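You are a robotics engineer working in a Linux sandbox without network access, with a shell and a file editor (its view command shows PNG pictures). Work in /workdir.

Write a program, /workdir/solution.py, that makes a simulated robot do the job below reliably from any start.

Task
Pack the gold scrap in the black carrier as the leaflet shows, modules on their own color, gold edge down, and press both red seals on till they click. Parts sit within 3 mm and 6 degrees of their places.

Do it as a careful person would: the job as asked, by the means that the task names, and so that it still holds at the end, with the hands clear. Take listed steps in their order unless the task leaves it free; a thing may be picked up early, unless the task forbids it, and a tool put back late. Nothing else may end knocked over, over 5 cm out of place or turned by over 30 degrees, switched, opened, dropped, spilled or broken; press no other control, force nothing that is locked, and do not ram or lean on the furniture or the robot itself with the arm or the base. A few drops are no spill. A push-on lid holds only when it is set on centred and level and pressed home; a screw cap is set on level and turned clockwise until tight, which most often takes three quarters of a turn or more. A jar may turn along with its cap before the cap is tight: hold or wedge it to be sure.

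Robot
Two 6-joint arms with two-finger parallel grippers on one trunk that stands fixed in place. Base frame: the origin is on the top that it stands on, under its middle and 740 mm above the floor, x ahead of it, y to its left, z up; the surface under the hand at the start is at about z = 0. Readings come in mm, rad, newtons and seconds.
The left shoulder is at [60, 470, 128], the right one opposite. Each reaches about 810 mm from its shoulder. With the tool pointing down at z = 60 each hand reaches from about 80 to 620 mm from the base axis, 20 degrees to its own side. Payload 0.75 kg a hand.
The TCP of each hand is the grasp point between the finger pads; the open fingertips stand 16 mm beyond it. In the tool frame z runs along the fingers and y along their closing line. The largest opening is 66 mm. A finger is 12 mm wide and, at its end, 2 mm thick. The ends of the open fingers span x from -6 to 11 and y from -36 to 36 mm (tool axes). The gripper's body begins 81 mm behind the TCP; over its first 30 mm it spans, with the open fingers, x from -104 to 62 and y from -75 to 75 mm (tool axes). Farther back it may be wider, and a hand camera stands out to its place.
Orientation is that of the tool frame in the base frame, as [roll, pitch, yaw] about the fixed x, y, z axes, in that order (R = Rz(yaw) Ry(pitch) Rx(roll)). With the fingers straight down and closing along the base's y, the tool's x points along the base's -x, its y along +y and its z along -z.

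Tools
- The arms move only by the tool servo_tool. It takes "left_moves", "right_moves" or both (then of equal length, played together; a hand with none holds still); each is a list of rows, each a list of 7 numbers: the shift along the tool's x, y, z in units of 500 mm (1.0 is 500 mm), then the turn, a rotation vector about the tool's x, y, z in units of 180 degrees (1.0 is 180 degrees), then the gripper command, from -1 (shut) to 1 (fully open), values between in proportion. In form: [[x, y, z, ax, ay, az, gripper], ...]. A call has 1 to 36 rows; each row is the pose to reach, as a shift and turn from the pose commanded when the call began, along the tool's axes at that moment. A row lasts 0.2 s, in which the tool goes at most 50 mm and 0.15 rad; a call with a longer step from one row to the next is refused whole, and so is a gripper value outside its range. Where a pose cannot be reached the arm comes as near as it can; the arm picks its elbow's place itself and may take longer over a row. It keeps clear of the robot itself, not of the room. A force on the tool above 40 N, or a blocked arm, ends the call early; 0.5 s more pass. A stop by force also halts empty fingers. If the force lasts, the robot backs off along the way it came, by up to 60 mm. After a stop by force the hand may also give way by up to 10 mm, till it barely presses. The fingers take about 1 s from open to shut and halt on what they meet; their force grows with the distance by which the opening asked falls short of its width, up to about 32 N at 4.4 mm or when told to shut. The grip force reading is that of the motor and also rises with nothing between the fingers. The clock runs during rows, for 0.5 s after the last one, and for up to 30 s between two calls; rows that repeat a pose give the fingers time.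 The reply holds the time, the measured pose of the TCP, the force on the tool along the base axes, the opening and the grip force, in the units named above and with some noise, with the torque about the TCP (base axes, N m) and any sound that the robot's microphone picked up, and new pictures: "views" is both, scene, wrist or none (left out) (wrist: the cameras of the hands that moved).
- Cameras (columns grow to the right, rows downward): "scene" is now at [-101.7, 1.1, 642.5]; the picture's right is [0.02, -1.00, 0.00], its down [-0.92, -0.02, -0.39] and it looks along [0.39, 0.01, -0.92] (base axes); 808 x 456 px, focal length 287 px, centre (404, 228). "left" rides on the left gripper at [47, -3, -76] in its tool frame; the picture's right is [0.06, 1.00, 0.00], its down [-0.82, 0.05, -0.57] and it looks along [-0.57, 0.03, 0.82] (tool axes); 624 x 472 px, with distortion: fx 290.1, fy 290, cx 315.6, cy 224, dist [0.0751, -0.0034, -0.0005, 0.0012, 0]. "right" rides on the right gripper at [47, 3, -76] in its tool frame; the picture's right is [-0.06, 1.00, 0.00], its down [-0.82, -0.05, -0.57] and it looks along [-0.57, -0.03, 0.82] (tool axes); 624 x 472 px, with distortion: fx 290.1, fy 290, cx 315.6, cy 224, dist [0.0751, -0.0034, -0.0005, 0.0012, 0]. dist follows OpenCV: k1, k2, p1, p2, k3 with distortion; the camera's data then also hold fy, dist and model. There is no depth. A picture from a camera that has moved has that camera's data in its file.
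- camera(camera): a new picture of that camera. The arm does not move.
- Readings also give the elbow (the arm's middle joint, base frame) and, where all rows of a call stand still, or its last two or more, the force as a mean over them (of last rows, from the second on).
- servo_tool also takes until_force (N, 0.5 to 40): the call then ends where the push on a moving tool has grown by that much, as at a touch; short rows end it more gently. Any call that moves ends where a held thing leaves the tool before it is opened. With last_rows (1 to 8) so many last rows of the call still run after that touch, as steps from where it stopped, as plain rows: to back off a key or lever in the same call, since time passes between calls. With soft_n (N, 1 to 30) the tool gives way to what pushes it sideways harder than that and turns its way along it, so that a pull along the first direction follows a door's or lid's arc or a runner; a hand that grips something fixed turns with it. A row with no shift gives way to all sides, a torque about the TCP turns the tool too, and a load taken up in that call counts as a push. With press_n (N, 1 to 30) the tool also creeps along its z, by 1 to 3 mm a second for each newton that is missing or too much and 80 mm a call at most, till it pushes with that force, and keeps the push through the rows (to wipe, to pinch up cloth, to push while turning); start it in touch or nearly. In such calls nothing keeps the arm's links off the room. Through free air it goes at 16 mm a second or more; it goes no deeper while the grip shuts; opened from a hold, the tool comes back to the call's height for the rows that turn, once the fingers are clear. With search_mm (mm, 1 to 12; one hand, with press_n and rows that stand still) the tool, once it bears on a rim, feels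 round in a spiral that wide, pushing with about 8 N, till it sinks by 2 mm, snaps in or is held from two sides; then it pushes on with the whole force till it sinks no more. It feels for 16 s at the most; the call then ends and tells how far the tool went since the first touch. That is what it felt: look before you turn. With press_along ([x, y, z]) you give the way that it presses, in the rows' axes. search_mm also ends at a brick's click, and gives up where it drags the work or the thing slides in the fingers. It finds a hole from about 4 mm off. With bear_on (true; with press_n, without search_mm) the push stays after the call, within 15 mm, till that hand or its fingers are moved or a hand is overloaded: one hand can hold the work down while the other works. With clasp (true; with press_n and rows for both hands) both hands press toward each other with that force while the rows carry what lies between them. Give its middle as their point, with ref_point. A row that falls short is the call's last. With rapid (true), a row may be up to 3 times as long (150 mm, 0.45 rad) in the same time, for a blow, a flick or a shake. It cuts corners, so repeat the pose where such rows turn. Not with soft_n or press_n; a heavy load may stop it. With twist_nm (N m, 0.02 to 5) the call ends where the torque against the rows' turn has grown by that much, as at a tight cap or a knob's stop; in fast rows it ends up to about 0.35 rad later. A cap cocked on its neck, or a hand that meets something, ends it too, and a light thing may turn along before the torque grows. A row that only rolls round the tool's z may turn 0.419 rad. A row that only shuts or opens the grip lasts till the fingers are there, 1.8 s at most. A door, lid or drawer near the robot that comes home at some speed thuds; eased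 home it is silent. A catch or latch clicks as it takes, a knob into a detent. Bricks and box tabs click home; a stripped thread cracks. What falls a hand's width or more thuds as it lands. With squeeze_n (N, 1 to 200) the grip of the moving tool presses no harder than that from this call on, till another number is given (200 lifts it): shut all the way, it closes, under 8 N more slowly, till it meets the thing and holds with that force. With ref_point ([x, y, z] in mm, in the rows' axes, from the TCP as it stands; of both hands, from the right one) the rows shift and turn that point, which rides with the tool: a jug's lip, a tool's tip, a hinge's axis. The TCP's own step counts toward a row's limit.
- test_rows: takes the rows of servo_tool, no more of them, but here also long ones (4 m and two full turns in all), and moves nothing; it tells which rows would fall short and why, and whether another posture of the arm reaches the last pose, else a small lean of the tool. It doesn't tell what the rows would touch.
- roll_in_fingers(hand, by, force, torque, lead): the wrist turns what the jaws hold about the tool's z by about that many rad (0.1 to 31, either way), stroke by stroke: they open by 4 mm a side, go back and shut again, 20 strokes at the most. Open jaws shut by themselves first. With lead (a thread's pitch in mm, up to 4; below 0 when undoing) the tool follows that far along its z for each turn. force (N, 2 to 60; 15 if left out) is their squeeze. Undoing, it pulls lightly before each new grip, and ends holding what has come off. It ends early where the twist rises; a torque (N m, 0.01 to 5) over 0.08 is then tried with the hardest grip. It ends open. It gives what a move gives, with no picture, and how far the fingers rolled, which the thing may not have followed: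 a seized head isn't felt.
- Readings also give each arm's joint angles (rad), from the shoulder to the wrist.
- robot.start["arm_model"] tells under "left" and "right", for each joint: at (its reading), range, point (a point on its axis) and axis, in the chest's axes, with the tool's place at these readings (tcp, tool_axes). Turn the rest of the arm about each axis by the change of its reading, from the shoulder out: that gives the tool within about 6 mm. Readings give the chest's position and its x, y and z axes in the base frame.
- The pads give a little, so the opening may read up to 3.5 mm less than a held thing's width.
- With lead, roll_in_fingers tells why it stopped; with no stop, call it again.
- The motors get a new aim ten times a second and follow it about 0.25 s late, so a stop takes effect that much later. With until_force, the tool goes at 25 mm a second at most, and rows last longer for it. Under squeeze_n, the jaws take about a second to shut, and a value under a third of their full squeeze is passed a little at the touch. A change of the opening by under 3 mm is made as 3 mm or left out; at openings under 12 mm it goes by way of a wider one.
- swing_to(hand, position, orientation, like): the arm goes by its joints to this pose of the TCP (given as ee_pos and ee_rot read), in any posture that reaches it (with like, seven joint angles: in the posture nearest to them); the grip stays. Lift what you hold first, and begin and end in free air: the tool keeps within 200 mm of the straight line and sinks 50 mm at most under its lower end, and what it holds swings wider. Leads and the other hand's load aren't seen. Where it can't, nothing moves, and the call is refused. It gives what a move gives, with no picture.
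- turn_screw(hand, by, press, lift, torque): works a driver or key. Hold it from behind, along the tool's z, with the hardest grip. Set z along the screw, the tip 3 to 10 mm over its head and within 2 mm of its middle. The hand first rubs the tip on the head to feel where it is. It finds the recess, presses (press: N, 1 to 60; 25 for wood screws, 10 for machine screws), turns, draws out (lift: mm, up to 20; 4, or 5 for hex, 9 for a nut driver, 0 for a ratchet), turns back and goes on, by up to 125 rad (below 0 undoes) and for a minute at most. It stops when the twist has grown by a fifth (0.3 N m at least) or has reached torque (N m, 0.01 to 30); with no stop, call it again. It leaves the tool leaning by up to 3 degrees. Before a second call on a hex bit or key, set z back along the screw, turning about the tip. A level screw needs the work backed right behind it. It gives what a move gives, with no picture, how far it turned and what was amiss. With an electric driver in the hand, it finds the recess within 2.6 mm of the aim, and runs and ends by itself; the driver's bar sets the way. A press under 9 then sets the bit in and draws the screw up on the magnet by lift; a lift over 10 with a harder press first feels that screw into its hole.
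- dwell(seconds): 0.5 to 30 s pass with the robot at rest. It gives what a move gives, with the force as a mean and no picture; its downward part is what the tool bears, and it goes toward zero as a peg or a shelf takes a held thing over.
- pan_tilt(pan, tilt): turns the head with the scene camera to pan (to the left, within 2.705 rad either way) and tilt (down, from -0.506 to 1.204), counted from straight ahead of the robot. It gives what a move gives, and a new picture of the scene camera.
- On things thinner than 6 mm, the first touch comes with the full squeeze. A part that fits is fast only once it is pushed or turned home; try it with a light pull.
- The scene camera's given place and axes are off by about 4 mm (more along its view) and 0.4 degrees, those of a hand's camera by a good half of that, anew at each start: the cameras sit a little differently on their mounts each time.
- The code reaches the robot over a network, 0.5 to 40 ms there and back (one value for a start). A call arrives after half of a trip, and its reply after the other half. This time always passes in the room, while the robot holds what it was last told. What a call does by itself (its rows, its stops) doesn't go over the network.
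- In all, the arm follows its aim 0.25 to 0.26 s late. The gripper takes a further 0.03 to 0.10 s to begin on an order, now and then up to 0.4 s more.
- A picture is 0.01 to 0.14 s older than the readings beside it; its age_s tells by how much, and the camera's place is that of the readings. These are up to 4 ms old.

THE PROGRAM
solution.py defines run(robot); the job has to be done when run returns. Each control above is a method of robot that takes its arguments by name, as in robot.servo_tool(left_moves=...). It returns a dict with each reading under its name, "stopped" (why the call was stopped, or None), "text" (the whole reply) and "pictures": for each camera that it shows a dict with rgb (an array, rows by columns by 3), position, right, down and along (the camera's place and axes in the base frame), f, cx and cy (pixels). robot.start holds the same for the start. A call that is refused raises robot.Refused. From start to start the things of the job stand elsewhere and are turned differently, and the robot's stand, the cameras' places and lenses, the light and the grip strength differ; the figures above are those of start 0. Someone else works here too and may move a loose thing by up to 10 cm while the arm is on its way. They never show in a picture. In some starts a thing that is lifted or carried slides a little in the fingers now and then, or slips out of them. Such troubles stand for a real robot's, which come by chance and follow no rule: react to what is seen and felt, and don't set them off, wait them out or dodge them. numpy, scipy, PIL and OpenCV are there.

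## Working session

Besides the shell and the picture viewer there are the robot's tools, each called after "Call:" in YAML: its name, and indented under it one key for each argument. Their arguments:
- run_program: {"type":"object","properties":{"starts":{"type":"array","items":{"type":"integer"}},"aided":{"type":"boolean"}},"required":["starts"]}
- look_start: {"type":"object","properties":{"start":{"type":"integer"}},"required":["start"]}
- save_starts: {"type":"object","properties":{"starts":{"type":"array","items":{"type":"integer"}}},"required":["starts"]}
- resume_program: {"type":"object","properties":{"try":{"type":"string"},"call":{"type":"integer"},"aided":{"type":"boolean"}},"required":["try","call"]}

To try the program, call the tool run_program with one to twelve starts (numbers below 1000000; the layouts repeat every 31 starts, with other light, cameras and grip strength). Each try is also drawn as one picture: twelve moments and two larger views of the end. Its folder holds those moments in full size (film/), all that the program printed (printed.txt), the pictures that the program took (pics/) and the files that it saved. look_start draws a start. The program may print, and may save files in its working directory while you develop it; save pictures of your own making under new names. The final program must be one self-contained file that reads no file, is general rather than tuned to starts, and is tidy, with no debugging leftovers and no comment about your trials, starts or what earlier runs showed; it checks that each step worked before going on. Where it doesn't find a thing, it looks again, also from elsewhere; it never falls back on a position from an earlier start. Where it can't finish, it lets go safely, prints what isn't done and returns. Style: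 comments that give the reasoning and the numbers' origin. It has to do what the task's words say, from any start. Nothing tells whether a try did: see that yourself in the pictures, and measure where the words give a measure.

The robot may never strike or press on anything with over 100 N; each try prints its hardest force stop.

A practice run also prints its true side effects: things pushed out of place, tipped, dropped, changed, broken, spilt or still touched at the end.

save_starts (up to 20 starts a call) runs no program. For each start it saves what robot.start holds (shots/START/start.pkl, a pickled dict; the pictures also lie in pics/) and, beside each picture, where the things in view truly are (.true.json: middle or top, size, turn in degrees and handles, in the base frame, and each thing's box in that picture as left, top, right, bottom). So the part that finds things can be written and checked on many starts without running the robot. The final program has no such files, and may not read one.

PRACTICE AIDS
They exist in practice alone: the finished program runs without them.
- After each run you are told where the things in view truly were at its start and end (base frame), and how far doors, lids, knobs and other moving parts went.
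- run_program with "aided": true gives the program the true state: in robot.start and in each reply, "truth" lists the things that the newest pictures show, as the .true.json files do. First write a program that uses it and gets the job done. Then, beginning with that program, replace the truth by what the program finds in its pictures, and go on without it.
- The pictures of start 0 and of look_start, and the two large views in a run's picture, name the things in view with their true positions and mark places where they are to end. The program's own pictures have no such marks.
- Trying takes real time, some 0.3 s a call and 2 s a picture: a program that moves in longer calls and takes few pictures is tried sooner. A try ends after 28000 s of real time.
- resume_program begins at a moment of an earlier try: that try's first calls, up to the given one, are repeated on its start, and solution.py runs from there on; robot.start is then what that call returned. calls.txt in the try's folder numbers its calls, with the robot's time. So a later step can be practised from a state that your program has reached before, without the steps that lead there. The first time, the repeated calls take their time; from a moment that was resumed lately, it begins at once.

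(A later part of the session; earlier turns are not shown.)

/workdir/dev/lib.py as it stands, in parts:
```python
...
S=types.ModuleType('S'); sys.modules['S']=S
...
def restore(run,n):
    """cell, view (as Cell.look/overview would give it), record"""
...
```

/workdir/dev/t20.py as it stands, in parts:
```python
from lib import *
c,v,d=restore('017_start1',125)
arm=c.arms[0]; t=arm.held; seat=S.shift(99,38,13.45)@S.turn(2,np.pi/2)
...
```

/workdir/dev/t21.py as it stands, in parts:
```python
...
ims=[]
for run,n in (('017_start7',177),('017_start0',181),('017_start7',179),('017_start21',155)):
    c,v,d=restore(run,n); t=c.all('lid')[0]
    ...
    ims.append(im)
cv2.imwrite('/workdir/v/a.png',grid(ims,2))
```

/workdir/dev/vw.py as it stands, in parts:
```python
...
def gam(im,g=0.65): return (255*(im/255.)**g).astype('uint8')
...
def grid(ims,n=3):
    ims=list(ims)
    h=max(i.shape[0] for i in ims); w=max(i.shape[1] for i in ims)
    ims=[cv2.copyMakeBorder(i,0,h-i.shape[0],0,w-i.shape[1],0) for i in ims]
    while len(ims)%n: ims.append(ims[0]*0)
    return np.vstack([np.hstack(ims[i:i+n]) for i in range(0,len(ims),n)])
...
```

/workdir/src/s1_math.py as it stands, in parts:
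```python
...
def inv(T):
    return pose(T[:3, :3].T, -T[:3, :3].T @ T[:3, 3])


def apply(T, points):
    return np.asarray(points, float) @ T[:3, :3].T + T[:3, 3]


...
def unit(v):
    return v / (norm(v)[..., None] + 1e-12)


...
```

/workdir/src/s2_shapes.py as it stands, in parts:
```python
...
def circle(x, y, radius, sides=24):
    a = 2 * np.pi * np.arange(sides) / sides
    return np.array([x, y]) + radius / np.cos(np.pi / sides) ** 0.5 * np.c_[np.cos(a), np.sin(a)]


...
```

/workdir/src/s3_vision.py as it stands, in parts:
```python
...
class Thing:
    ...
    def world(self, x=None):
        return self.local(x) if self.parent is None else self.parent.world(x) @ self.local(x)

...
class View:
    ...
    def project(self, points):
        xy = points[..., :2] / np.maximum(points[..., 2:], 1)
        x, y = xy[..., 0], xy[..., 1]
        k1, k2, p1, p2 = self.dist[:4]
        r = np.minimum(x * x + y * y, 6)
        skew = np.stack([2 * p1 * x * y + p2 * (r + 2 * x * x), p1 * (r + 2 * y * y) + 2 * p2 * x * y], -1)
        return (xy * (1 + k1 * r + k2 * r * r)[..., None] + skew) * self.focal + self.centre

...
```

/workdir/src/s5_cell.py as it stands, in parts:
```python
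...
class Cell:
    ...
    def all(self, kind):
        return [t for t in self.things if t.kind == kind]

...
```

```bash
cd /workdir/dev && cat > t24.py <<'E'
from lib import *
import os
best=[]
for run in ('017_start1','017_start21','017_start13'):
    for n in range(2,170,2):
        if not os.path.exists(f'/workdir/runs/{run}/st{n:03d}.pkl'): continue
        c,v,d=restore(run,n)
        if d['side']=='scene' or d['arm'].width<60: continue
        P=S.apply(S.inv(v.world()),[[0,0,z] for z in range(0,330,30)]); uv=v.project(P)
        ok=(P[:,2]>50)&(uv[:,0]>40)&(uv[:,0]<584)&(uv[:,1]>10)&(uv[:,1]<462)
        ok[ok]=v.free[uv[ok,1].astype(int),uv[ok,0].astype(int)]>0
        best.append((ok.sum(),run,n,v.world()[:3,3].round()))
best.sort(key=lambda b:-b[0]); ch=[]
for b in best:
    if all(abs(np.arctan2(b[3][1],b[3][0])-np.arctan2(o[3][1],o[3][0]))>0.6 for o in ch): ch.append(b)
ims=[]
for k,run,n,p in ch[:2]:
    print(k,run,n,p); c,v,d=restore(run,n); im=gam(np.ascontiguousarray(v.rgb[:,:,::-1]),0.6).copy()
    for z in (0,20,40,80,120,160,200,250,300):
        for r,col in ((30,(0,255,255)),(60,(0,0,255))):
            side=S.unit(np.cross(p*(1,1,0),S.UP))
            for s in (-1,1):
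                u=v.project(S.apply(S.inv(v.world()),s*r*side+(0,0,z))); cv2.circle(im,tuple(int(x) for x in u),2,col,-1)
        cv2.putText(im,str(z),tuple(int(x) for x in u+3),0,.35,(255,255,255),1)
    ims.append(im)
cv2.imwrite('/workdir/v/a.png',grid(ims,2))
E
python3 t24.py
```

```text
6 017_start1 20 [347. -88. 153.]
6 017_start1 80 [361. 169. 121.]
```

View /workdir/v/a.png

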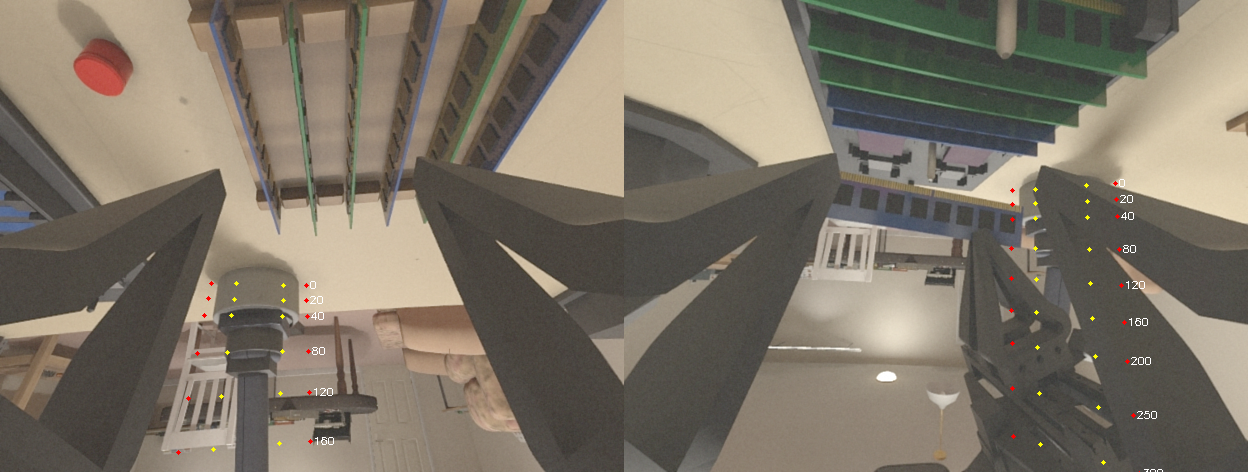

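```bash
cd /workdir; ls; wc -l src/*; cat build.sh; ls dev
```

```text
__pycache__
build.sh
dev
layouts.txt
pics
runs
shots
solution.py
src
src_013
src_017
start0
v
  119 src/s1_math.py
  261 src/s2_shapes.py
  368 src/s3_vision.py
  213 src/s4_arms.py
  359 src/s5_cell.py
  147 src/s6_plan.py
  414 src/s7_job.py
 1881 total
#!/bin/sh
cd /workdir; cat src/s[0-9]*.py > solution.py
[ "$1" = final ] || cat dev/debug.py $1 >> solution.py
python3 -m py_compile solution.py && wc -l solution.py
base.py
car.pkl
car1.py
car2.py
car3.py
col.py
debug.py
e1.py
e10.py
e11.py
e12.py
e13.py
e2.py
e3.py
e4.py
e5.py
e6.py
e7.py
e8.py
e9.py
ed.py
fing.py
fit0.py
fr.py
fr2.py
fr3.py
fr4.py
fr5.py
geo.py
geo2.py
geo3.py
k1.py
kin.py
leaf.py
lg.sh
lib.py
lib_old.py
m2.py
m3.py
mounts.pkl
ov.py
t.py
t1.py
t10.py
t11.py
t12.py
t13.py
t14.py
t15.py
t16.py
t17.py
t18.py
t19.py
t1b.py
t1c.py
t2.py
t20.py
t21.py
t22.py
t23.py
t24.py
t3.py
t4.py
t5.py
t6.py
t7.py
t8.py
t9.py
vw.py
z1.py
```

```bash
cd /workdir; cat src/s1_math.py src/s2_shapes.py
```

```text
"""Pack the gold scrap: modules, chips, keeper bar, lid and seals, in the leaflet's order.

The arms' readings are off by millimetres and degrees while the seats leave
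about 1 mm of play, so nothing is placed by the readings alone.  Edge models of
the things are fitted to every picture, and one Kalman filter estimates both
where the things are and how far each joint's reading is off.

Units are mm, rad and N.  A pose is a 4x4 matrix.
"""
import contextlib
import copy
import functools
import itertools

import cv2
import numpy as np
from scipy.ndimage import gaussian_filter1d, maximum_filter
from scipy.spatial.distance import cdist
from scipy.spatial.transform import Rotation

# ----------------------------------------------------------------------------
# Poses
# ----------------------------------------------------------------------------
EYE = np.eye(4)
UP = np.array([0.0, 0, 1])
DEG = np.pi / 180


def pose(rot=EYE[:3, :3], pos=(0, 0, 0)):
    T = np.eye(4)
    T[:3, :3], T[:3, 3] = rot, pos
    return T


def shift(x=0.0, y=0.0, z=0.0):
    return pose(pos=(x, y, z))


def turn(axis, angle):
    """A turn about the x (0), y (1) or z (2) axis."""
    T = np.eye(4)
    i, j = (axis + 1) % 3, (axis + 2) % 3
    T[i, i] = T[j, j] = np.cos(angle)
    T[j, i] = np.sin(angle)
    T[i, j] = -T[j, i]
    return T


def inv(T):
    return pose(T[:3, :3].T, -T[:3, :3].T @ T[:3, 3])


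def apply(T, points):
    return np.asarray(points, float) @ T[:3, :3].T + T[:3, 3]


def rotvec(T):
    sine = np.array([T[2, 1] - T[1, 2], T[0, 2] - T[2, 0], T[1, 0] - T[0, 1]]) / 2
    angle = np.arctan2(norm(sine), (T[0, 0] + T[1, 1] + T[2, 2] - 1) / 2)
    return sine / np.sinc(angle / np.pi) if angle < 3 else Rotation.from_matrix(T[:3, :3]).as_rotvec()


def nudged(T, d):
    """T shifted by d[:3] and turned by d[3:] about its own origin, both in its parent's axes."""
    return pose(cv2.Rodrigues(np.array(d[3:], float))[0] @ T[:3, :3], T[:3, 3] + d[:3])


def gap(A, B):
    """The nudge that takes B to A."""
    return np.r_[A[:3, 3] - B[:3, 3], rotvec(A[:3, :3] @ B[:3, :3].T)]


def raised(T, height):
    return shift(z=height) @ T


def flattened(T):
    """T set level on the table."""
    return shift(*T[:2, 3]) @ turn(2, np.arctan2(T[1, 0], T[0, 0]))


def norm(v):
    return np.linalg.norm(v, axis=-1)


def unit(v):
    return v / (norm(v)[..., None] + 1e-12)


# ----------------------------------------------------------------------------
# Arm kinematics (link lengths and joint ranges as robot.start["arm_model"] gives them)
# ----------------------------------------------------------------------------
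DOWN = turn(1, np.pi)               # fingers down, hand camera on the robot's side
UPPER_ARM = np.array([60.0, 0, 300])
FOREARM, HAND = 300.0, 199.74
JOINT_MIN = np.array([-3.0, -1.75, 0.45, -3.0, 0.25, -3.0])  # elbow and wrist are kept off
JOINT_MAX = np.array([3.0, 1.18, 3.05, 3.0, 2.15, 3.0])      # their singular, straight poses


def forward(shoulder, q):
    upper = turn(2, q[0]) @ turn(1, q[1])
    fore = upper @ shift(*UPPER_ARM) @ turn(1, q[2]) @ shift(z=FOREARM)
    return shift(*shoulder) @ fore @ turn(2, q[3]) @ turn(1, q[4]) @ turn(2, q[5]) @ shift(z=HAND)


def inverse(shoulder, T):
    """Elbow-up joint angles for a tool pose; out of reach, those of the stretched arm."""
    wrist = T[:3, 3] - T[:3, 2] * HAND - shoulder
    upper, bend = norm(UPPER_ARM), np.arctan2(UPPER_ARM[0], UPPER_ARM[2])
    elbow = np.arccos(np.clip((wrist @ wrist - upper ** 2 - FOREARM ** 2) / (2 * upper * FOREARM), -1, 1))
    q0 = np.arctan2(wrist[1], wrist[0])
    q1 = (np.arctan2(norm(wrist[:2]), wrist[2]) - bend
          - np.arctan2(FOREARM * np.sin(elbow), upper + FOREARM * np.cos(elbow)))
    q2 = elbow + bend
    M = (turn(2, q0) @ turn(1, q1 + q2))[:3, :3].T @ T[:3, :3]
    return np.array([q0, q1, q2, np.arctan2(M[1, 2], M[0, 2]), np.arccos(np.clip(M[2, 2], -1, 1)),
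                     np.arctan2(M[2, 1], -M[2, 0])])


# ----------------------------------------------------------------------------
# What the things look like (sizes measured in close-up pictures)
# ----------------------------------------------------------------------------
# A tint weighs log(R), log(G), log(B) so that it falls across a thing's edge, from inside to
# outside.  Weights that sum to zero do not respond to shading or to shadows.
DARK = np.array([-1, -1, -1]) / 3
LIGHT = -DARK
GREEN = np.array([-0.8, 1.0, -0.2])
BLUE = np.array([-0.8, -0.2, 1.0])
PURPLE = np.array([0.8, -1.4, 0.6])
GOLD = np.array([0.7, 0.3, -1.0])
GREY = np.array([-0.5, 0.2, 0.9])
PINK = np.array([0.8, -1.0, 0.2])
RED = np.array([1.0, -1.0, 0.0])
WHITE = np.array([-0.4, 0.0, 1.2])


def rectangle(x, y, half_x, half_y):
    return np.array([x, y]) + np.array([[1, -1], [1, 1], [-1, 1], [-1, -1]]) * [half_x, half_y]


def circle(x, y, radius, sides=24):
    a = 2 * np.pi * np.arange(sides) / sides
    return np.array([x, y]) + radius / np.cos(np.pi / sides) ** 0.5 * np.c_[np.cos(a), np.sin(a)]


def rounded(z0, z1, radius, bottom=True):
    """The (inset, height) profile of a side whose edges are rounded off."""
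    a = np.linspace(0, np.pi / 2, 4)
    low = [(radius * (1 - s), z0 + radius * (1 - c)) for s, c in zip(np.sin(a), np.cos(a))]
    high = [(radius * (1 - c), z1 - radius * (1 - s)) for s, c in zip(np.sin(a), np.cos(a))]
    return (low if bottom else [(0, z0)]) + high


class Shape:
    """Solid boxes, which hide and obstruct, and sample points along the edges that show."""

    def __init__(self, colour=None, anchor=(0, 0, 0), blob=0, extent=0, period=360, spread=0.1, contrast=0.3):
        # For searches: a patch of this colour, about blob wide, lies round the anchor.  The outline
        # reaches extent from there, repeats after period degrees and stands out by contrast.
        self.colour, self.anchor, self.blob, self.extent = colour, np.array(anchor, float), blob, extent
        self.period, self.spread, self.contrast = period, np.array([spread, spread, 0.3]), contrast
        self.boxes = np.zeros((0, 6))      # middle and half size
        self.samples = np.zeros((0, 19))   # point, tangent, both faces' normals, outward, tint, line
        self.lines = 0

    def box(self, x, y, half_x, half_y, z0, z1):
        self.boxes = np.vstack([self.boxes, [x, y, (z0 + z1) / 2, half_x, half_y, (z1 - z0) / 2]])

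    def edge(self, a, b, normal_1, normal_2, out, tint, step, frame=EYE):
        """An edge shows where just one of its two faces is turned to the camera."""
        a, b = np.array(a, float), np.array(b, float)
        count = max(1, int(round(norm(b - a) / step)))
        points = a + ((np.arange(count) + 1) / (count + 1))[:, None] * (b - a)
        axes = np.array([unit(b - a), normal_1, normal_2, unit(np.array(out, float))]) @ frame[:3, :3].T
        rest = np.tile(np.r_[axes.ravel(), tint, self.lines], (count, 1))
        self.samples = np.vstack([self.samples, np.c_[apply(frame, points), rest]])

    def prism(self, corners, profile, tint, step=3.0, frame=EYE):
        """The outline of a convex body; with a profile of one point, of a flat patch."""
        profile = np.array(profile, float)
        rise = np.diff(profile, axis=0)
        slopes = np.vstack([[0, -1], unit(np.c_[rise[:, 1], rise[:, 0]]), [0, 1]])
        along = unit(np.roll(corners, -1, 0) - corners)
        sides = np.c_[along[:, 1], -along[:, 0]]
        for i, side in enumerate(sides):
            a, b = corners[i], corners[(i + 1) % len(corners)]
            for (inset, z), below, above in zip(profile, slopes, slopes[1:]):
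                n1, n2 = np.r_[side * below[0], below[1]], np.r_[side * above[0], above[1]]
                self.edge(np.r_[a - inset * side, z], np.r_[b - inset * side, z], n1, n2,
                          n1 + n2 + 1e-3 * np.r_[side, 0], tint, step, frame)
            if profile[-1, 1] - profile[0, 1] > 6 and (len(corners) > 4 or len(profile) == 2):
                n1, n2 = np.r_[sides[i - 1], 0], np.r_[side, 0]
                self.edge(np.r_[a, profile[0, 1]], np.r_[a, profile[-1, 1]], n1, n2, n1 + n2, tint, step, frame)
            self.lines += len(corners) == 4 or i % 6 == 5

    def patch(self, corners, z, tint, step=3.0, frame=EYE):
        self.prism(corners, [(0, z)], tint, step, frame)

    def surface(self, step=5.0):
        """Points all over the solid boxes, for clearance checks."""
        parts = []
        for box in self.boxes:
            axes = [np.linspace(-1, 1, int(np.ceil(2 * h / step)) + 1) for h in box[3:]]
            grid = np.stack(np.meshgrid(*axes), -1).reshape(-1, 3)
            parts.append(box[:3] + grid[abs(grid).max(1) == 1] * box[3:])
        return np.vstack(parts)


# The carrier's frame: the origin under its middle, x toward the chips.
FLOOR = 8.0
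SLOT_X = -100.0 + 20 * np.arange(6)     # three green stripes, then three blue ones
SLOT_TOP, SLOT_END = 26.0, 67.5
PAD_X = {"large chip": 48.0, "small chip": 99.0}
PAD_Y, PAD_TOP, GUIDE_TOP = 38.0, 13.45, 19.0
CHIP_HALF = {"large chip": 24.5, "small chip": 17.5}
BAR_X, HOLE_X, POST_TOP = -50.0, 63.0, 52.0
STUD_X, STUD_TOP, SEAL_SEAT = 152.0, 24.5, 13.2
MODULES = ("green module", "blue module")
MODULE_HALF, MODULE_HEIGHT, PITCH = 66.6, 30.0, 15.75    # its eight packages are PITCH apart
PINS, PLATE_TOP = 3.3, 7.1              # heights on a chip
BAR_HEIGHT, SEAL_HEIGHT, SEAL_RADIUS = 15.6, 16.6, 8.6
LID_TOP, HANDLE_TOP, TAB_TOP = 56.0, 74.0, 4.0
RACK_Y, RACK_FLOOR = -65.0 + 26 * np.arange(6), 8.0
PEDESTAL_TOP = 16.0                     # the chips wait on foam blocks
LEAFLET_LEAN = 30 * DEG
TABLE_X, TABLE_Y = (-80, 720), 720      # as far as either arm can work


# Each shape's colour, used to seed searches, is (log R/G, log B/G, log brightness) less the table's.
def carrier_shape():
    s = Shape((-0.10, 0.21, -0.76), (0, 0, FLOOR), 250, 190, 360, 0.06)
    s.box(0, 0, 168, 84, 0, FLOOR)
    s.prism(rectangle(0, 0, 168, 84), rounded(0, FLOOR, 2.0), DARK, 6)
    for i, x in enumerate(SLOT_X):
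        s.patch(rectangle(x, 0, 6.05, 50), FLOOR, GREEN if i < 3 else BLUE, 4)
    for side in (-1, 1):
        s.box(BAR_X, side * 63.5, 62, 7.5, FLOOR, SLOT_TOP)
        s.box(BAR_X + side * HOLE_X, 0, 3, 3, FLOOR, POST_TOP)
        s.box(side * STUD_X, 0, 4, 4, FLOOR, STUD_TOP)
        for kind, tint in (("large chip", PURPLE), ("small chip", LIGHT)):
            x, half = PAD_X[kind], CHIP_HALF[kind]
            s.box(x, side * PAD_Y, half - 6, half - 6, FLOOR, PAD_TOP)
            s.patch(rectangle(x, side * PAD_Y, half - 6, half - 6), PAD_TOP, tint)
            for cx, cy in rectangle(x, side * PAD_Y, half - 1.25, half - 1.25):
                s.box(cx, cy, 4.75, 4.75, FLOOR, GUIDE_TOP)
    return s


def rack_shape():
    """The wooden rack with its modules in it."""
    s = Shape((0.05, -0.02, -0.7), (0, 0, RACK_FLOOR), 150, 105, 180, 0.1)
    s.box(0, 0, 72, 79, 0, RACK_FLOOR)
    s.prism(rectangle(0, 0, 72, 79), [(0, 0), (0, RACK_FLOOR)], DARK, 8)
    for side in (-1, 1):
        s.box(side * 55, 0, 6, 79, RACK_FLOOR, 20)
    for y in RACK_Y:
        s.prism(rectangle(0, y, MODULE_HALF, 1.3), [(0, RACK_FLOOR), (0, RACK_FLOOR + MODULE_HEIGHT)], DARK, 8)
    return s


def module_shape(tint, colour):
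    s = Shape(colour, (0, 0, MODULE_HEIGHT), 18, 67, 180, 0.22, 0.4)
    s.box(0, 0, MODULE_HALF, 0.65, 0, MODULE_HEIGHT)
    s.box(0, 0, MODULE_HALF - 6, 1.9, 8, 21)
    lit = (tint + LIGHT) / 2
    for end in (-1, 1):     # from above, only the rim's ends tell where along its length it is
        s.edge((end * MODULE_HALF, -0.6, MODULE_HEIGHT), (end * MODULE_HALF, 0.6, MODULE_HEIGHT),
               (-end * 0.5, 0, 0.87), (0, 0, 0), (end, 0, 0), tint, 0.4)
        s.lines += 1
    for side in (-1, 1):
        for end in (-1, 1):
            a, b = (0, side * 0.65, MODULE_HEIGHT), (end * MODULE_HALF, side * 0.65, MODULE_HEIGHT)
            s.edge(a, b, UP, (0, side, 0), (0, side, 0), tint, 4)
            s.edge(a, b, -UP, (0, side, 0), (0, side, 0), lit, 6)
            s.lines += 1

        def mark(start, end, depth, out, tint, step):
            # The glossy face mirrors its surroundings when seen more than 60 degrees off its normal.
            s.edge((start[0], side * depth, start[1]), (end[0], side * depth, end[1]),
                   (0, side * 0.87, -0.5), (0, 0, 0), out, tint, step)

        for end in (-1, 1):
            mark((end * MODULE_HALF, 6), (end * MODULE_HALF, MODULE_HEIGHT), 0, (end, 0, 0), tint, 3)
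            s.lines += 1
        mark((-64, 5.1), (64, 5.1), 0.7, UP, GOLD, 6)
        s.lines += 1
        for x in PITCH * np.arange(-3.5, 4):    # the black packages
            mark((x - 5.5, 21), (x + 5.5, 21), 0.65, -UP, lit, 11)
            mark((x - 5.5, 8), (x - 5.5, 21), 1.3, (1, 0, 0), lit, 13)
            mark((x + 5.5, 8), (x + 5.5, 21), 1.3, (-1, 0, 0), lit, 13)
        s.lines += 1
    return s


def chip_shape(half, tint, profile):
    s = Shape((0.13, -0.29, -0.40), (0, 0, 8), half, 1.4 * half, 90, 0.08, 0.2)
    s.box(0, 0, half, half, PINS, PLATE_TOP)
    s.box(0, 0, half - 2, half - 2, 0, PINS)
    s.prism(rectangle(0, 0, half, half), profile, tint)
    s.prism(rectangle(0, 0, 0.547 * half, 0.547 * half), [(0, PLATE_TOP), (0, 8)], GOLD, 2.5)
    return s


def bar_shape():
    s = Shape((0.52, 0.34, -0.40), (0, 0, BAR_HEIGHT), 100, 70, 180, 0.2)
    s.box(0, 0, 70, 7.9, 0, BAR_HEIGHT)
    s.prism(rectangle(0, 0, 70, 7.9), [(0, 0), (0, BAR_HEIGHT)], PINK)
    for side in (-1, 1):
        s.patch(circle(side * HOLE_X, 0, 3.75, 12), BAR_HEIGHT, DARK)
    return s


def lid_shape(tabs):
    """The handle, the clear shell's top edges and the black tabs, which do not show against the carrier."""
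    s = Shape((-0.04, 0.10, -0.35), (0, 0, LID_TOP), 170, 170, 180, 0.05)
    s.box(0, 0, 130, 76, 0, LID_TOP)
    s.box(0, 0, 35, 9, LID_TOP, HANDLE_TOP)
    s.prism(rectangle(0, 0, 34.7, 8.9), rounded(LID_TOP - 1.5, HANDLE_TOP, 3.0), DARK)
    corners = np.c_[rectangle(0, 0, 126.7, 75.4), np.full(4, LID_TOP - 0.3)]
    for a, b in zip(corners, np.roll(corners, 1, 0)):
        side = unit((a + b) * (1, 1, 0))
        s.edge(a, b, side, UP, side + UP, DARK, 14)
        s.lines += 1
    for side in (-1, 1):
        s.box(side * 148, 0, 18, 16, 0, TAB_TOP)
        if tabs:
            s.prism(rectangle(side * 148, 0, 18, 16.1), [(0, 0), (0, TAB_TOP)], DARK)
    return s


def seal_shape():
    s = Shape((1.13, 0.07, -0.74), (0, 0, 0.7 * SEAL_HEIGHT), 20, 15, 1, 0.3, 0.7)
    s.box(0, 0, SEAL_RADIUS - 1, SEAL_RADIUS - 1, 0, SEAL_HEIGHT)
    s.prism(circle(0, 0, SEAL_RADIUS), [(0, 0), (0, SEAL_HEIGHT)], RED, 2.5)
    return s


def leaflet_shape():
    """A board that leans back; the origin is the middle of its front edge on the table."""
    s = Shape((-0.06, 0.13, 0.06), (15, 0, 30), 400, 230, 150, 0.05, 0.15)
    for z in range(0, 265, 15):
        front = (z + 5) * np.tan(LEAFLET_LEAN)
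        s.box((front + 195) / 2, 0, (195 - front) / 2, 211, z, z + 15)
    face = turn(1, LEAFLET_LEAN - np.pi / 2)
    for side in (-1, 1):
        s.edge((0, side * 210, 0), (160, side * 210, 0), (0, 0, 1), (0, 0, -1), (0, side, 0), WHITE, 5, face)
        s.lines += 1
    s.edge((0, -210, 0), (0, 210, 0), (0, 0, 1), (0, 0, -1), (-1, 0, 0), WHITE, 10, face)
    return s


# One finger's outline as the hand camera sees it, in the tool frame with y from the finger's pad.
FINGER = np.array([[18.29, 24.11, -34.79], [7.95, 2.0, 16.0], [7.95, -0.05, 16.0], [-1.7, -0.1, 16.0],
                   [-28.52, 7.43, -57.33]])
TIP = np.array([3.0, 0, 16])            # the middle between the fingertips
OPEN = 66.0


def fingers_shape():
    """The open fingers' sharp edges: they tell how the hand camera really sits on its mount."""
    s = Shape()
    for side in (-1, 1):
        for a, b, out in (((16.8, 20.96, -27.5), (8.77, 3.72, 12.5), (1, 0, 1)),
                          ((7.9, -0.01, 16.0), (2.6, -0.08, 15.95), (0, -1, 0)),
                          ((-3.64, 0.46, 10.5), (-25.95, 6.71, -50.3), (0, -1, 0))):
            a, b = (np.array([a, b]) + (0, OPEN / 2, 0)) * (1, side, 1)
            s.edge(a, b, (0, 0, 1), (0, 0, -1), np.multiply(out, (1, side, 1)), DARK, norm(b - a) / 20)
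            s.lines += 1
    return s


SHAPES = {"carrier": carrier_shape(),
          "green module": module_shape(GREEN, (-0.55, -0.20, -0.9)),
          "blue module": module_shape(BLUE, (-0.35, 0.55, -0.8)),
          "large chip": chip_shape(CHIP_HALF["large chip"], PURPLE, [(0, PINS), (0, PLATE_TOP)]),
          "small chip": chip_shape(CHIP_HALF["small chip"], GREY, [(0, PLATE_TOP)]),    # its sides look black
          "bar": bar_shape(), "lid": lid_shape(True), "lid over carrier": lid_shape(False), "seal": seal_shape(),
          "rack": rack_shape(), "leaflet": leaflet_shape(), "fingers": fingers_shape()}
```

```bash
cd /workdir; cat src/s3_vision.py
```

```text
# ----------------------------------------------------------------------------
# Estimation
# ----------------------------------------------------------------------------
# Standard deviations of a pose: x, y, z, then turns about x, y, z.
RESTING = np.array([6, 6, 0.2, 0.001, 0.001, 0.08])     # on a level support, place roughly known
LEVEL = np.array([8, 8, 8, 0.005, 0.005, 0.08])         # the same at an unknown height
PROPPED = np.array([6, 6, 6, 0.2, 0.2, 0.2])            # may lie askew
PUSHED = np.array([6, 6, 0, 0, 0, 0.08])                # added when a thing may have been moved
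FIXED = np.full(6, 1e-4)
CHANCE = 0.3        # so much of a wrong outline meets edges by chance; what is hidden counts as much


class Filter:
    """One Gaussian over all unknowns, which come in blocks of six."""

    def __init__(self, like=None):
        self.x, self.P = (like.x.copy(), like.P.copy()) if like else (np.zeros(0), np.zeros((0, 0)))

    def add(self, sigma):
        block = np.arange(6) + len(self.x)
        self.x, self.P = np.pad(self.x, (0, 6)), np.pad(self.P, (0, 6))
        self.loosen(block, sigma)
        return block

    def loosen(self, block, sigma):
        """Add doubt: six deviations, or rows that each give one direction."""
        rows = np.diag(sigma) if np.ndim(sigma) == 1 else sigma
        self.P[np.ix_(block, block)] += rows.T @ rows

    def forget(self, block, sigma, keep=0.0):
        self.x[block] *= keep
        self.P[block] *= keep
        self.P[:, block] *= keep
        self.loosen(block, np.multiply(sigma, np.sqrt(1 - keep ** 2)))

    def accept(self, fit):
        prior = self.P[np.ix_(fit.active, fit.active)]
        gain = np.linalg.solve(prior, self.P[fit.active]).T
        self.x = self.x + gain @ (fit.x - self.x)[fit.active]
        self.P = self.P - gain @ (prior - fit.covariance) @ gain.T
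        self.P = (self.P + self.P.T) / 2


class Thing:
    """Something with a shape, on the table or riding on a parent (an arm or the carrier)."""

    def __init__(self, kalman, kind, T, sigma=RESTING, parent=None):
        self.kalman, self.kind, self.shape = kalman, kind, SHAPES[kind]
        self.block = kalman.add(sigma)
        self.base, self.parent = T, parent
        self.packed = self.lost = False
        self.taken_from = None

    def put(self, T, sigma, parent=None):
        self.base, self.parent = T, parent
        self.kalman.forget(self.block, sigma)

    def local(self, x=None):
        return nudged(self.base, (self.kalman.x if x is None else x)[self.block])

    def world(self, x=None):
        return self.local(x) if self.parent is None else self.parent.world(x) @ self.local(x)

    def centre(self, x=None):
        return apply(self.world(x), self.shape.boxes[0, :3])

    def unknowns(self):
        return self.block if self.parent is None else np.r_[self.block, self.parent.unknowns()]


def hidden(points, eye, boxes, grow):
    """Which points have one of the boxes between them and the eye."""
    ray = eye - points
    ray[abs(ray) < 1e-9] = 1e-9
    half = boxes[:, 3:] + grow
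    a = (boxes[:, :3] - half - points[:, None]) / ray[:, None]
    b = (boxes[:, :3] + half - points[:, None]) / ray[:, None]
    enter, leave = np.minimum(a, b).max(2), np.maximum(a, b).min(2)
    return ((enter < leave) & (leave * norm(ray)[:, None] > 3) & (enter < 1)).any(1)


def camera_pose(picture):
    axes = np.array([picture["right"], picture["down"], picture["along"]]).T
    return pose(Rotation.from_matrix(axes).as_matrix(), picture["position"])


class View:
    """A picture, the camera's pose as a function of the unknowns, and the hands that may be in the way."""

    def __init__(self, picture, placed, unknowns, hands=()):
        self.hands = list(hands)
        self.rgb = picture["rgb"].astype(np.float32)
        self.focal = np.array([picture["f"], picture.get("fy", picture["f"])])
        self.centre = np.array([picture["cx"], picture["cy"]])
        self.dist = picture.get("dist", np.zeros(5))
        self.world, self.unknowns = placed, unknowns
        self.free = np.ones(self.rgb.shape[:2], np.uint8)

    def project(self, points):
        xy = points[..., :2] / np.maximum(points[..., 2:], 1)
        x, y = xy[..., 0], xy[..., 1]
        k1, k2, p1, p2 = self.dist[:4]
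        r = np.minimum(x * x + y * y, 6)
        skew = np.stack([2 * p1 * x * y + p2 * (r + 2 * x * x), p1 * (r + 2 * y * y) + 2 * p2 * x * y], -1)
        return (xy * (1 + k1 * r + k2 * r * r)[..., None] + skew) * self.focal + self.centre

    def sample(self, image, uv, border=cv2.BORDER_REPLICATE):
        return cv2.remap(image, np.clip(uv, -1e4, 1e4).astype(np.float32), None, cv2.INTER_LINEAR, borderMode=border)

    def logs(self, blur):
        return np.log(cv2.GaussianBlur(self.rgb, (0, 0), blur) + 8)

    def mask_fingers(self, mount, width):
        for side in (-1, 1):
            outline = np.vstack([np.linspace(a, b, 12) for a, b in zip(FINGER, FINGER[1:])])
            outline = np.vstack([[27, 60, -44], [27, 14, -44], outline])
            uv = self.project(apply(inv(mount), (outline + (0, width / 2, 0)) * (1, side, 1)))
            far = self.centre[0] + side * 700
            polygon = np.vstack([[far, uv[0, 1]], uv, [uv[-1, 0], 700], [far, 700]])
            cv2.fillPoly(self.free, [np.round(polygon).astype(np.int32)], 0)
        self.free = cv2.erode(self.free, np.ones((7, 7), np.uint8))

    def without(self, things):
        """A copy in which these things' bodies are masked like the fingers."""
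        view = copy.copy(self)
        view.free = self.free.copy()
        for thing in things:
            box = thing.shape.boxes[0]
            corners = box[:3] + (box[3:] + 1) * np.array(list(itertools.product((-1, 1), repeat=3)))
            corners = apply(inv(self.world()) @ thing.world(), corners)
            if corners[:, 2].min() > 20:
                cv2.fillConvexPoly(view.free, cv2.convexHull(np.round(self.project(corners)).astype(np.int32)), 0)
        return view

    def outline(self, shape, X, others=(), masked=True):
        """The edge samples that should show at pose X in the camera's frame; pixels; outward normals."""
        rows = shape.samples
        eye = inv(X)[:3, 3]
        back = eye - rows[:, :3]
        rows = rows[((rows[:, 6:9] * back).sum(1) > 0) != ((rows[:, 9:12] * back).sum(1) > 0)]
        points = apply(X, rows[:, :3])
        uv = self.project(points)
        size = np.array(self.free.shape[::-1])
        keep = (points[:, 2] > 20) & (uv > 3).all(1) & (uv < size - 4).all(1)
        if masked:
            pixel = np.clip(np.round(uv).astype(int), 0, size - 1)
            keep &= self.free[pixel[:, 1], pixel[:, 0]] > 0
        if keep.any() and len(shape.boxes):
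            keep[keep] = ~hidden(rows[keep, :3], eye, shape.boxes, -0.4)
        for Y, boxes in others:
            if keep.any():
                keep[keep] = ~hidden(apply(inv(Y), points[keep]), inv(Y)[:3, 3], boxes, 0.6)
        rows, uv = rows[keep], uv[keep]
        along = unit(self.project(apply(X, rows[:, :3] + 0.05 * rows[:, 3:6])) - uv)
        normal = np.c_[along[:, 1], -along[:, 0]]
        out = self.project(apply(X, rows[:, :3] + 0.05 * rows[:, 12:15])) - uv
        return rows, uv, normal * np.sign((out * normal).sum(1))[:, None]

    def edges(self, uv, normal, tint, reach):
        """How far along each normal the tint falls most, in pixels, and by how much it falls."""
        steps = np.arange(-reach - 4, reach + 4.1, 0.5)
        line = uv[:, None] + steps[:, None] * normal[:, None]
        along = np.c_[-normal[:, 1], normal[:, 0]][:, None]
        profile = sum(self.sample(self.rgb, line + d * along) for d in (-1.3, 0, 1.3)) / 3
        smooth = gaussian_filter1d(profile, 1.5, axis=1)
        level = (np.log(smooth + 8) * tint[:, None]).sum(2)
        fall = np.minimum(level[:, 5:-11] - level[:, 11:-5], 1.0) * (1 - 0.3 * (steps[8:-8] / reach) ** 2)
        i, k = np.arange(len(uv)), fall.argmax(1) + 8
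        # The logarithm would pull a blurred edge to its darker side, so the fine place comes
        # from the plain colour difference between the two sides.
        contrast = smooth[i, k - 4] - smooth[i, k + 4]
        slope = -(gaussian_filter1d(profile, 1.6, axis=1, order=1) * contrast[:, None]).sum(2)
        near = k[:, None] + np.arange(-3, 4)
        k = near[i, slope[i[:, None], near].argmax(1)]
        a, b, c = slope[i, k - 1], slope[i, k], slope[i, k + 1]
        fine = np.clip(0.5 * (a - c) / np.minimum(a - 2 * b + c, -1e-6), -1, 1)
        return steps[k] + 0.5 * fine, fall.max(1) * ((b >= a) & (b >= c))

    def table_colour(self):
        logs, valid, _ = self.from_above(np.array([330.0, 0, 0]), 400, 8)
        logs = logs[valid] if valid.sum() > 50 else np.log(self.rgb[::8, ::8] + 8).reshape(-1, 3)
        colours = np.c_[logs[:, 0] - logs[:, 1], logs[:, 2] - logs[:, 1], logs.mean(1)]
        colours = colours[colours[:, 2] >= np.median(colours[:, 2])]    # the table is bright,
        colours = colours[colours[:, 1] <= np.median(colours[:, 1])]    # and yellower than paper or the lid
        return np.median(colours, 0)

    def from_above(self, middle, radius, cell):
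        """The picture laid out on the level plane through middle: log colours, validity, points."""
        span = np.arange(-int(radius / cell), int(radius / cell) + 1) * cell
        grid = middle + np.stack([*np.meshgrid(span, span), np.zeros((len(span),) * 2)], -1)
        points = apply(inv(self.world()), grid)
        uv = self.project(points)
        blur = 0.5 * cell * self.focal[0] / norm(middle - self.world()[:3, 3])
        colours = self.sample(cv2.GaussianBlur(self.rgb, (0, 0), max(blur, 0.5)), uv)
        valid = (self.sample(self.free, uv, cv2.BORDER_CONSTANT) > 0) & (points[..., 2] > 20)
        return np.log(colours + 8), valid, grid


class Fit:
    """The unknowns that best explain a thing's edges in a picture, given what was known before."""

    def __init__(self, kalman, view, thing, around, guess=None):
        self.view, self.thing, self.x = view, thing, kalman.x.copy()
        self.active = np.unique(np.r_[view.unknowns, thing.unknowns()])
        self.prior_x, self.covariance = kalman.x[self.active], kalman.P[np.ix_(self.active, self.active)]
        self.prior = np.linalg.inv(self.covariance)
        self.hits = self.share = self.evidence = self.expected = self.surprise = 0
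        shape = thing.shape
        if thing.kind == "lid" and any(t.kind == "carrier" and norm((t.centre() - thing.centre())[:2]) < 100 for t in around):
            shape = SHAPES["lid over carrier"]
        if guess is not None:
            self.solve(*view.outline(shape, inv(view.world()) @ guess), 1000)
        # From a guess or from a wide search, edges are sought ever closer (in pixels).
        for reach in (None, 4, 3, 2, 2) if guess is None else (10, 7, 5, 4, 3, 2, 2):
            others = [(inv(view.world(self.x)) @ t.world(self.x), t.shape.boxes)
                      for t in around + view.hands if t is not thing]
            rows, uv, normal = view.outline(shape, self.relative(self.x), others, thing.kind != "fingers")
            self.expected = len(rows)
            if len(rows) < 6:
                return
            if reach is None:
                every = len(rows) // 130 + 1
                self.search(rows[::every], uv[::every], normal[::every], self.unclaimed(around))
                continue
            offset, fall = view.edges(uv, normal, rows[:, 15:18], reach)
            clear = fall > 0.06             # about three times the grain of a dim picture
            miss = self.solve(rows[clear], (uv + offset[:, None] * normal)[clear], normal[clear], reach)
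        hit = abs(miss) < 0.9
        self.hits = int(hit.sum())
        self.share = self.hits / (self.expected + 3)    # a mere scrap of outline counts less
        line = rows[:, 18].astype(int)                  # in the evidence, short and long lines weigh alike
        self.evidence = (np.minimum(fall, 0.3) / 0.3 / np.bincount(line)[line])[clear][hit].sum()
        self.evidence -= CHANCE * len(set(line))
        moved = self.x[self.active] - self.prior_x
        self.surprise = np.sqrt(moved @ self.prior @ moved)

    def unclaimed(self, around):
        """Where the picture's edges may be this thing's: not on the fingers, nor on the next module's rim."""
        free = self.view.free | (self.thing.kind == "fingers")
        for other in around:
            if other is not self.thing and other.kind in MODULES and self.thing.kind in MODULES:
                rim = np.linspace((-MODULE_HALF, 0, MODULE_HEIGHT), (MODULE_HALF, 0, MODULE_HEIGHT), 12)
                rim = apply(inv(self.view.world(self.x)) @ other.world(self.x), rim)
                cv2.polylines(free, [np.round(self.view.project(rim[rim[:, 2] > 20])).astype(np.int32)], False, 0, 7)
        return free

    def search(self, rows, uv, normal, free):
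        """Try poses all over the filter's doubt, breed from those that lie on edges, and keep the best."""
        chain, X = self.chain(), self.relative(self.x)
        doubt = chain @ self.covariance @ chain.T
        root = np.linalg.cholesky(doubt + 1e-14 * np.eye(6))
        pixels = self.misses(rows, uv, normal)[1] @ root        # how far one deviation moves each sample
        if norm(pixels).max() < 1:
            return
        line = rows[:, 18].astype(int)
        weight = np.bincount(line)[line] ** -0.5
        points, random = rows[:, :3] @ X[:3, :3].T, np.random.default_rng(0)
        tries = np.vstack([np.zeros(6), 1.4 * random.normal(size=(1500, 6))])
        for blur in (2.4, 1.6, 1.0, 0.7):
            d = tries @ root.T
            turned = np.einsum("nij,kj->nki", Rotation.from_rotvec(d[:, 3:]).as_matrix(), points)
            at = self.view.project(turned + (X[:3, 3] + d[:, :3])[:, None])
            logs, step = self.view.logs(blur), 1.5 * blur * normal
            fall = ((self.view.sample(logs, at - step) - self.view.sample(logs, at + step)) * rows[:, 15:18]).sum(2)
            merit = (np.clip(fall / 0.3, 0, 1) - CHANCE) * self.view.sample(free, at, cv2.BORDER_CONSTANT)
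            # Three deviations from the expected pose must be paid for with a tenth of the outline.
            score = merit @ weight / weight.sum() - (tries ** 2).sum(1) / 90
            best = tries[np.argsort(-score)[:20]]
            spread = np.linalg.cholesky(np.linalg.inv(4 * np.eye(6) + pixels.T @ pixels / len(rows) / (blur / 2) ** 2))
            tries = np.vstack([best, np.repeat(best, 25, 0) + random.normal(size=(500, 6)) @ spread.T])
        self.x[self.active] += self.covariance @ chain.T @ np.linalg.solve(doubt, root @ best[0])

    def relative(self, x):
        return inv(self.view.world(x)) @ self.thing.world(x)

    def chain(self):
        """How the thing's pose before the camera changes with each unknown."""
        X = self.relative(self.x)
        return np.array([gap(self.relative(self.x + d), X) for d in np.eye(len(self.x))[self.active] * 1e-5]).T * 1e5

    def misses(self, rows, uv, normal):
        """How far the model's edges lie beyond the found ones, and how that changes with the pose."""
        X = self.relative(self.x)
        points = apply(X, rows[:, :3])
        miss = ((self.view.project(points) - uv) * normal).sum(1)
        by_point = np.stack([((self.view.project(points + d) - uv) * normal).sum(1) - miss
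                             for d in np.eye(3) * 1e-3], 1) * 1e3
        return miss, np.c_[by_point, np.cross(points - X[:3, 3], by_point)]

    def solve(self, rows, uv, normal, reach):
        chain = self.chain()
        line = rows[:, 18].astype(int)
        # Grain is 0.3 px a sample; light and blur shift a whole line by some 0.25 px.
        variance = 0.3 ** 2 + 0.25 ** 2 * np.bincount(line, minlength=1)[line]
        for tighter in (1, 2, 3, 4):
            miss, jacobian = self.misses(rows, uv, normal)
            jacobian = jacobian @ chain
            weight = 1 / (1 + (miss * tighter / (1.5 * reach)) ** 2) ** 2 / variance
            self.covariance = np.linalg.inv(self.prior + jacobian.T @ (jacobian * weight[:, None]))
            self.x[self.active] -= self.covariance @ (self.prior @ (self.x[self.active] - self.prior_x)
                                                      + jacobian.T @ (weight * miss))
        return miss


def seeds(view, shape, height, middle, radius, around):
    """Where, on the level plane at this height, the shape's colour is densest; the best first."""
    cell = 2.0
    logs, valid, grid = view.from_above(np.r_[middle[:2], height], radius, cell)
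    valid &= (grid[..., 0] > TABLE_X[0]) & (grid[..., 0] < TABLE_X[1]) & (abs(grid[..., 1]) < TABLE_Y)
    colours = np.stack([logs[..., 0] - logs[..., 1], logs[..., 2] - logs[..., 1], logs.mean(2)], -1)
    off = (colours - view.table_colour() - shape.colour) / shape.spread
    size = max(3, int(shape.blob / cell))
    density = cv2.GaussianBlur(np.exp(-0.5 * (off ** 2).sum(2)) * valid, (0, 0), size / 3.5)
    peaks = (density == maximum_filter(density, size // 2 + 1)) & (density > 0.08)
    points = grid[peaks][np.argsort(-density[peaks])]
    eye = view.world()[:3, 3]
    for thing in around:
        back = inv(thing.world())
        points = points[~hidden(apply(back, points), apply(back, eye), thing.shape.boxes, -1.0)]
    return points


def match(view, shape, seed, turns, radius):
    """Slide the shape's outline, in each of these orientations, round a seed: best (score, pose)."""
    camera = view.world()
    eye = camera[:3, 3]
    cell = max(norm(seed - eye) / view.focal[0], shape.extent / 120, radius / 60)
    reach = int(radius / cell)
    logs, valid, _ = view.from_above(seed, radius + 1.7 * shape.extent + 8 * cell, cell)
    middle, levels, best = len(valid) // 2, {}, (0.0, shift(*seed) @ turns[0] @ shift(*-shape.anchor))

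    def window(image, at):
        return image[at[1] - reach:at[1] + reach + 1, at[0] - reach:at[0] + reach + 1]

    def lay(points):
        return (eye + (points - eye) * ((seed[2] - eye[2]) / (points[:, 2] - eye[2]))[:, None] - seed)[:, :2] / cell

    for rotation in turns:
        T = shift(*seed) @ rotation @ shift(*-shape.anchor)
        rows, _, _ = view.outline(shape, inv(camera) @ T, masked=False)
        rows = rows[::len(rows) // 120 + 1]
        at = lay(apply(T, rows[:, :3]))
        along = unit(lay(apply(T, rows[:, :3] + 0.05 * rows[:, 3:6])) - at)
        normal = np.c_[along[:, 1], -along[:, 0]]
        normal *= np.sign(((lay(apply(T, rows[:, :3] + 0.05 * rows[:, 12:15])) - at) * normal).sum(1))[:, None]
        ends = np.round(np.stack([at - 1.1 * normal, at + 1.8 * normal], 1)).astype(int) + middle
        score = np.zeros((2 * reach + 1,) * 2, np.float32)
        for (inner, outer), tint in zip(np.clip(ends, reach, 2 * middle - reach), rows[:, 15:18]):
            key = tint.tobytes()
            if key not in levels:
                levels[key] = np.where(valid, logs @ tint.astype(np.float32), np.nan) / shape.contrast
            fall = window(levels[key], inner) - window(levels[key], outer)
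            score += np.fmin(np.fmax(fall, 0), 1)           # what the fingers hide counts nothing
        row, column = np.unravel_index(score.argmax(), score.shape)
        if score.max() / (len(rows) + 3) > best[0]:
            best = (score.max() / (len(rows) + 3), shift((column - reach) * cell, (row - reach) * cell) @ T)
    return best


def align(view, shape, T, radius, span):
    """The best match within radius of pose T and span degrees about the upright: coarse, then fine."""
    step = min(15.0, 500 / shape.extent)                    # turns the outline's ends by about 9 mm
    for _ in range(2):
        angles = np.arange(-(span // step), span // step + 1) * step * DEG
        turns = [turn(2, a) @ pose(T[:3, :3]) for a in angles]
        score, T = match(view, shape, apply(T, shape.anchor), turns, radius)
        radius, span, step = 8 + 0.2 * radius, min(span, step), step / 3
    return score, T
```

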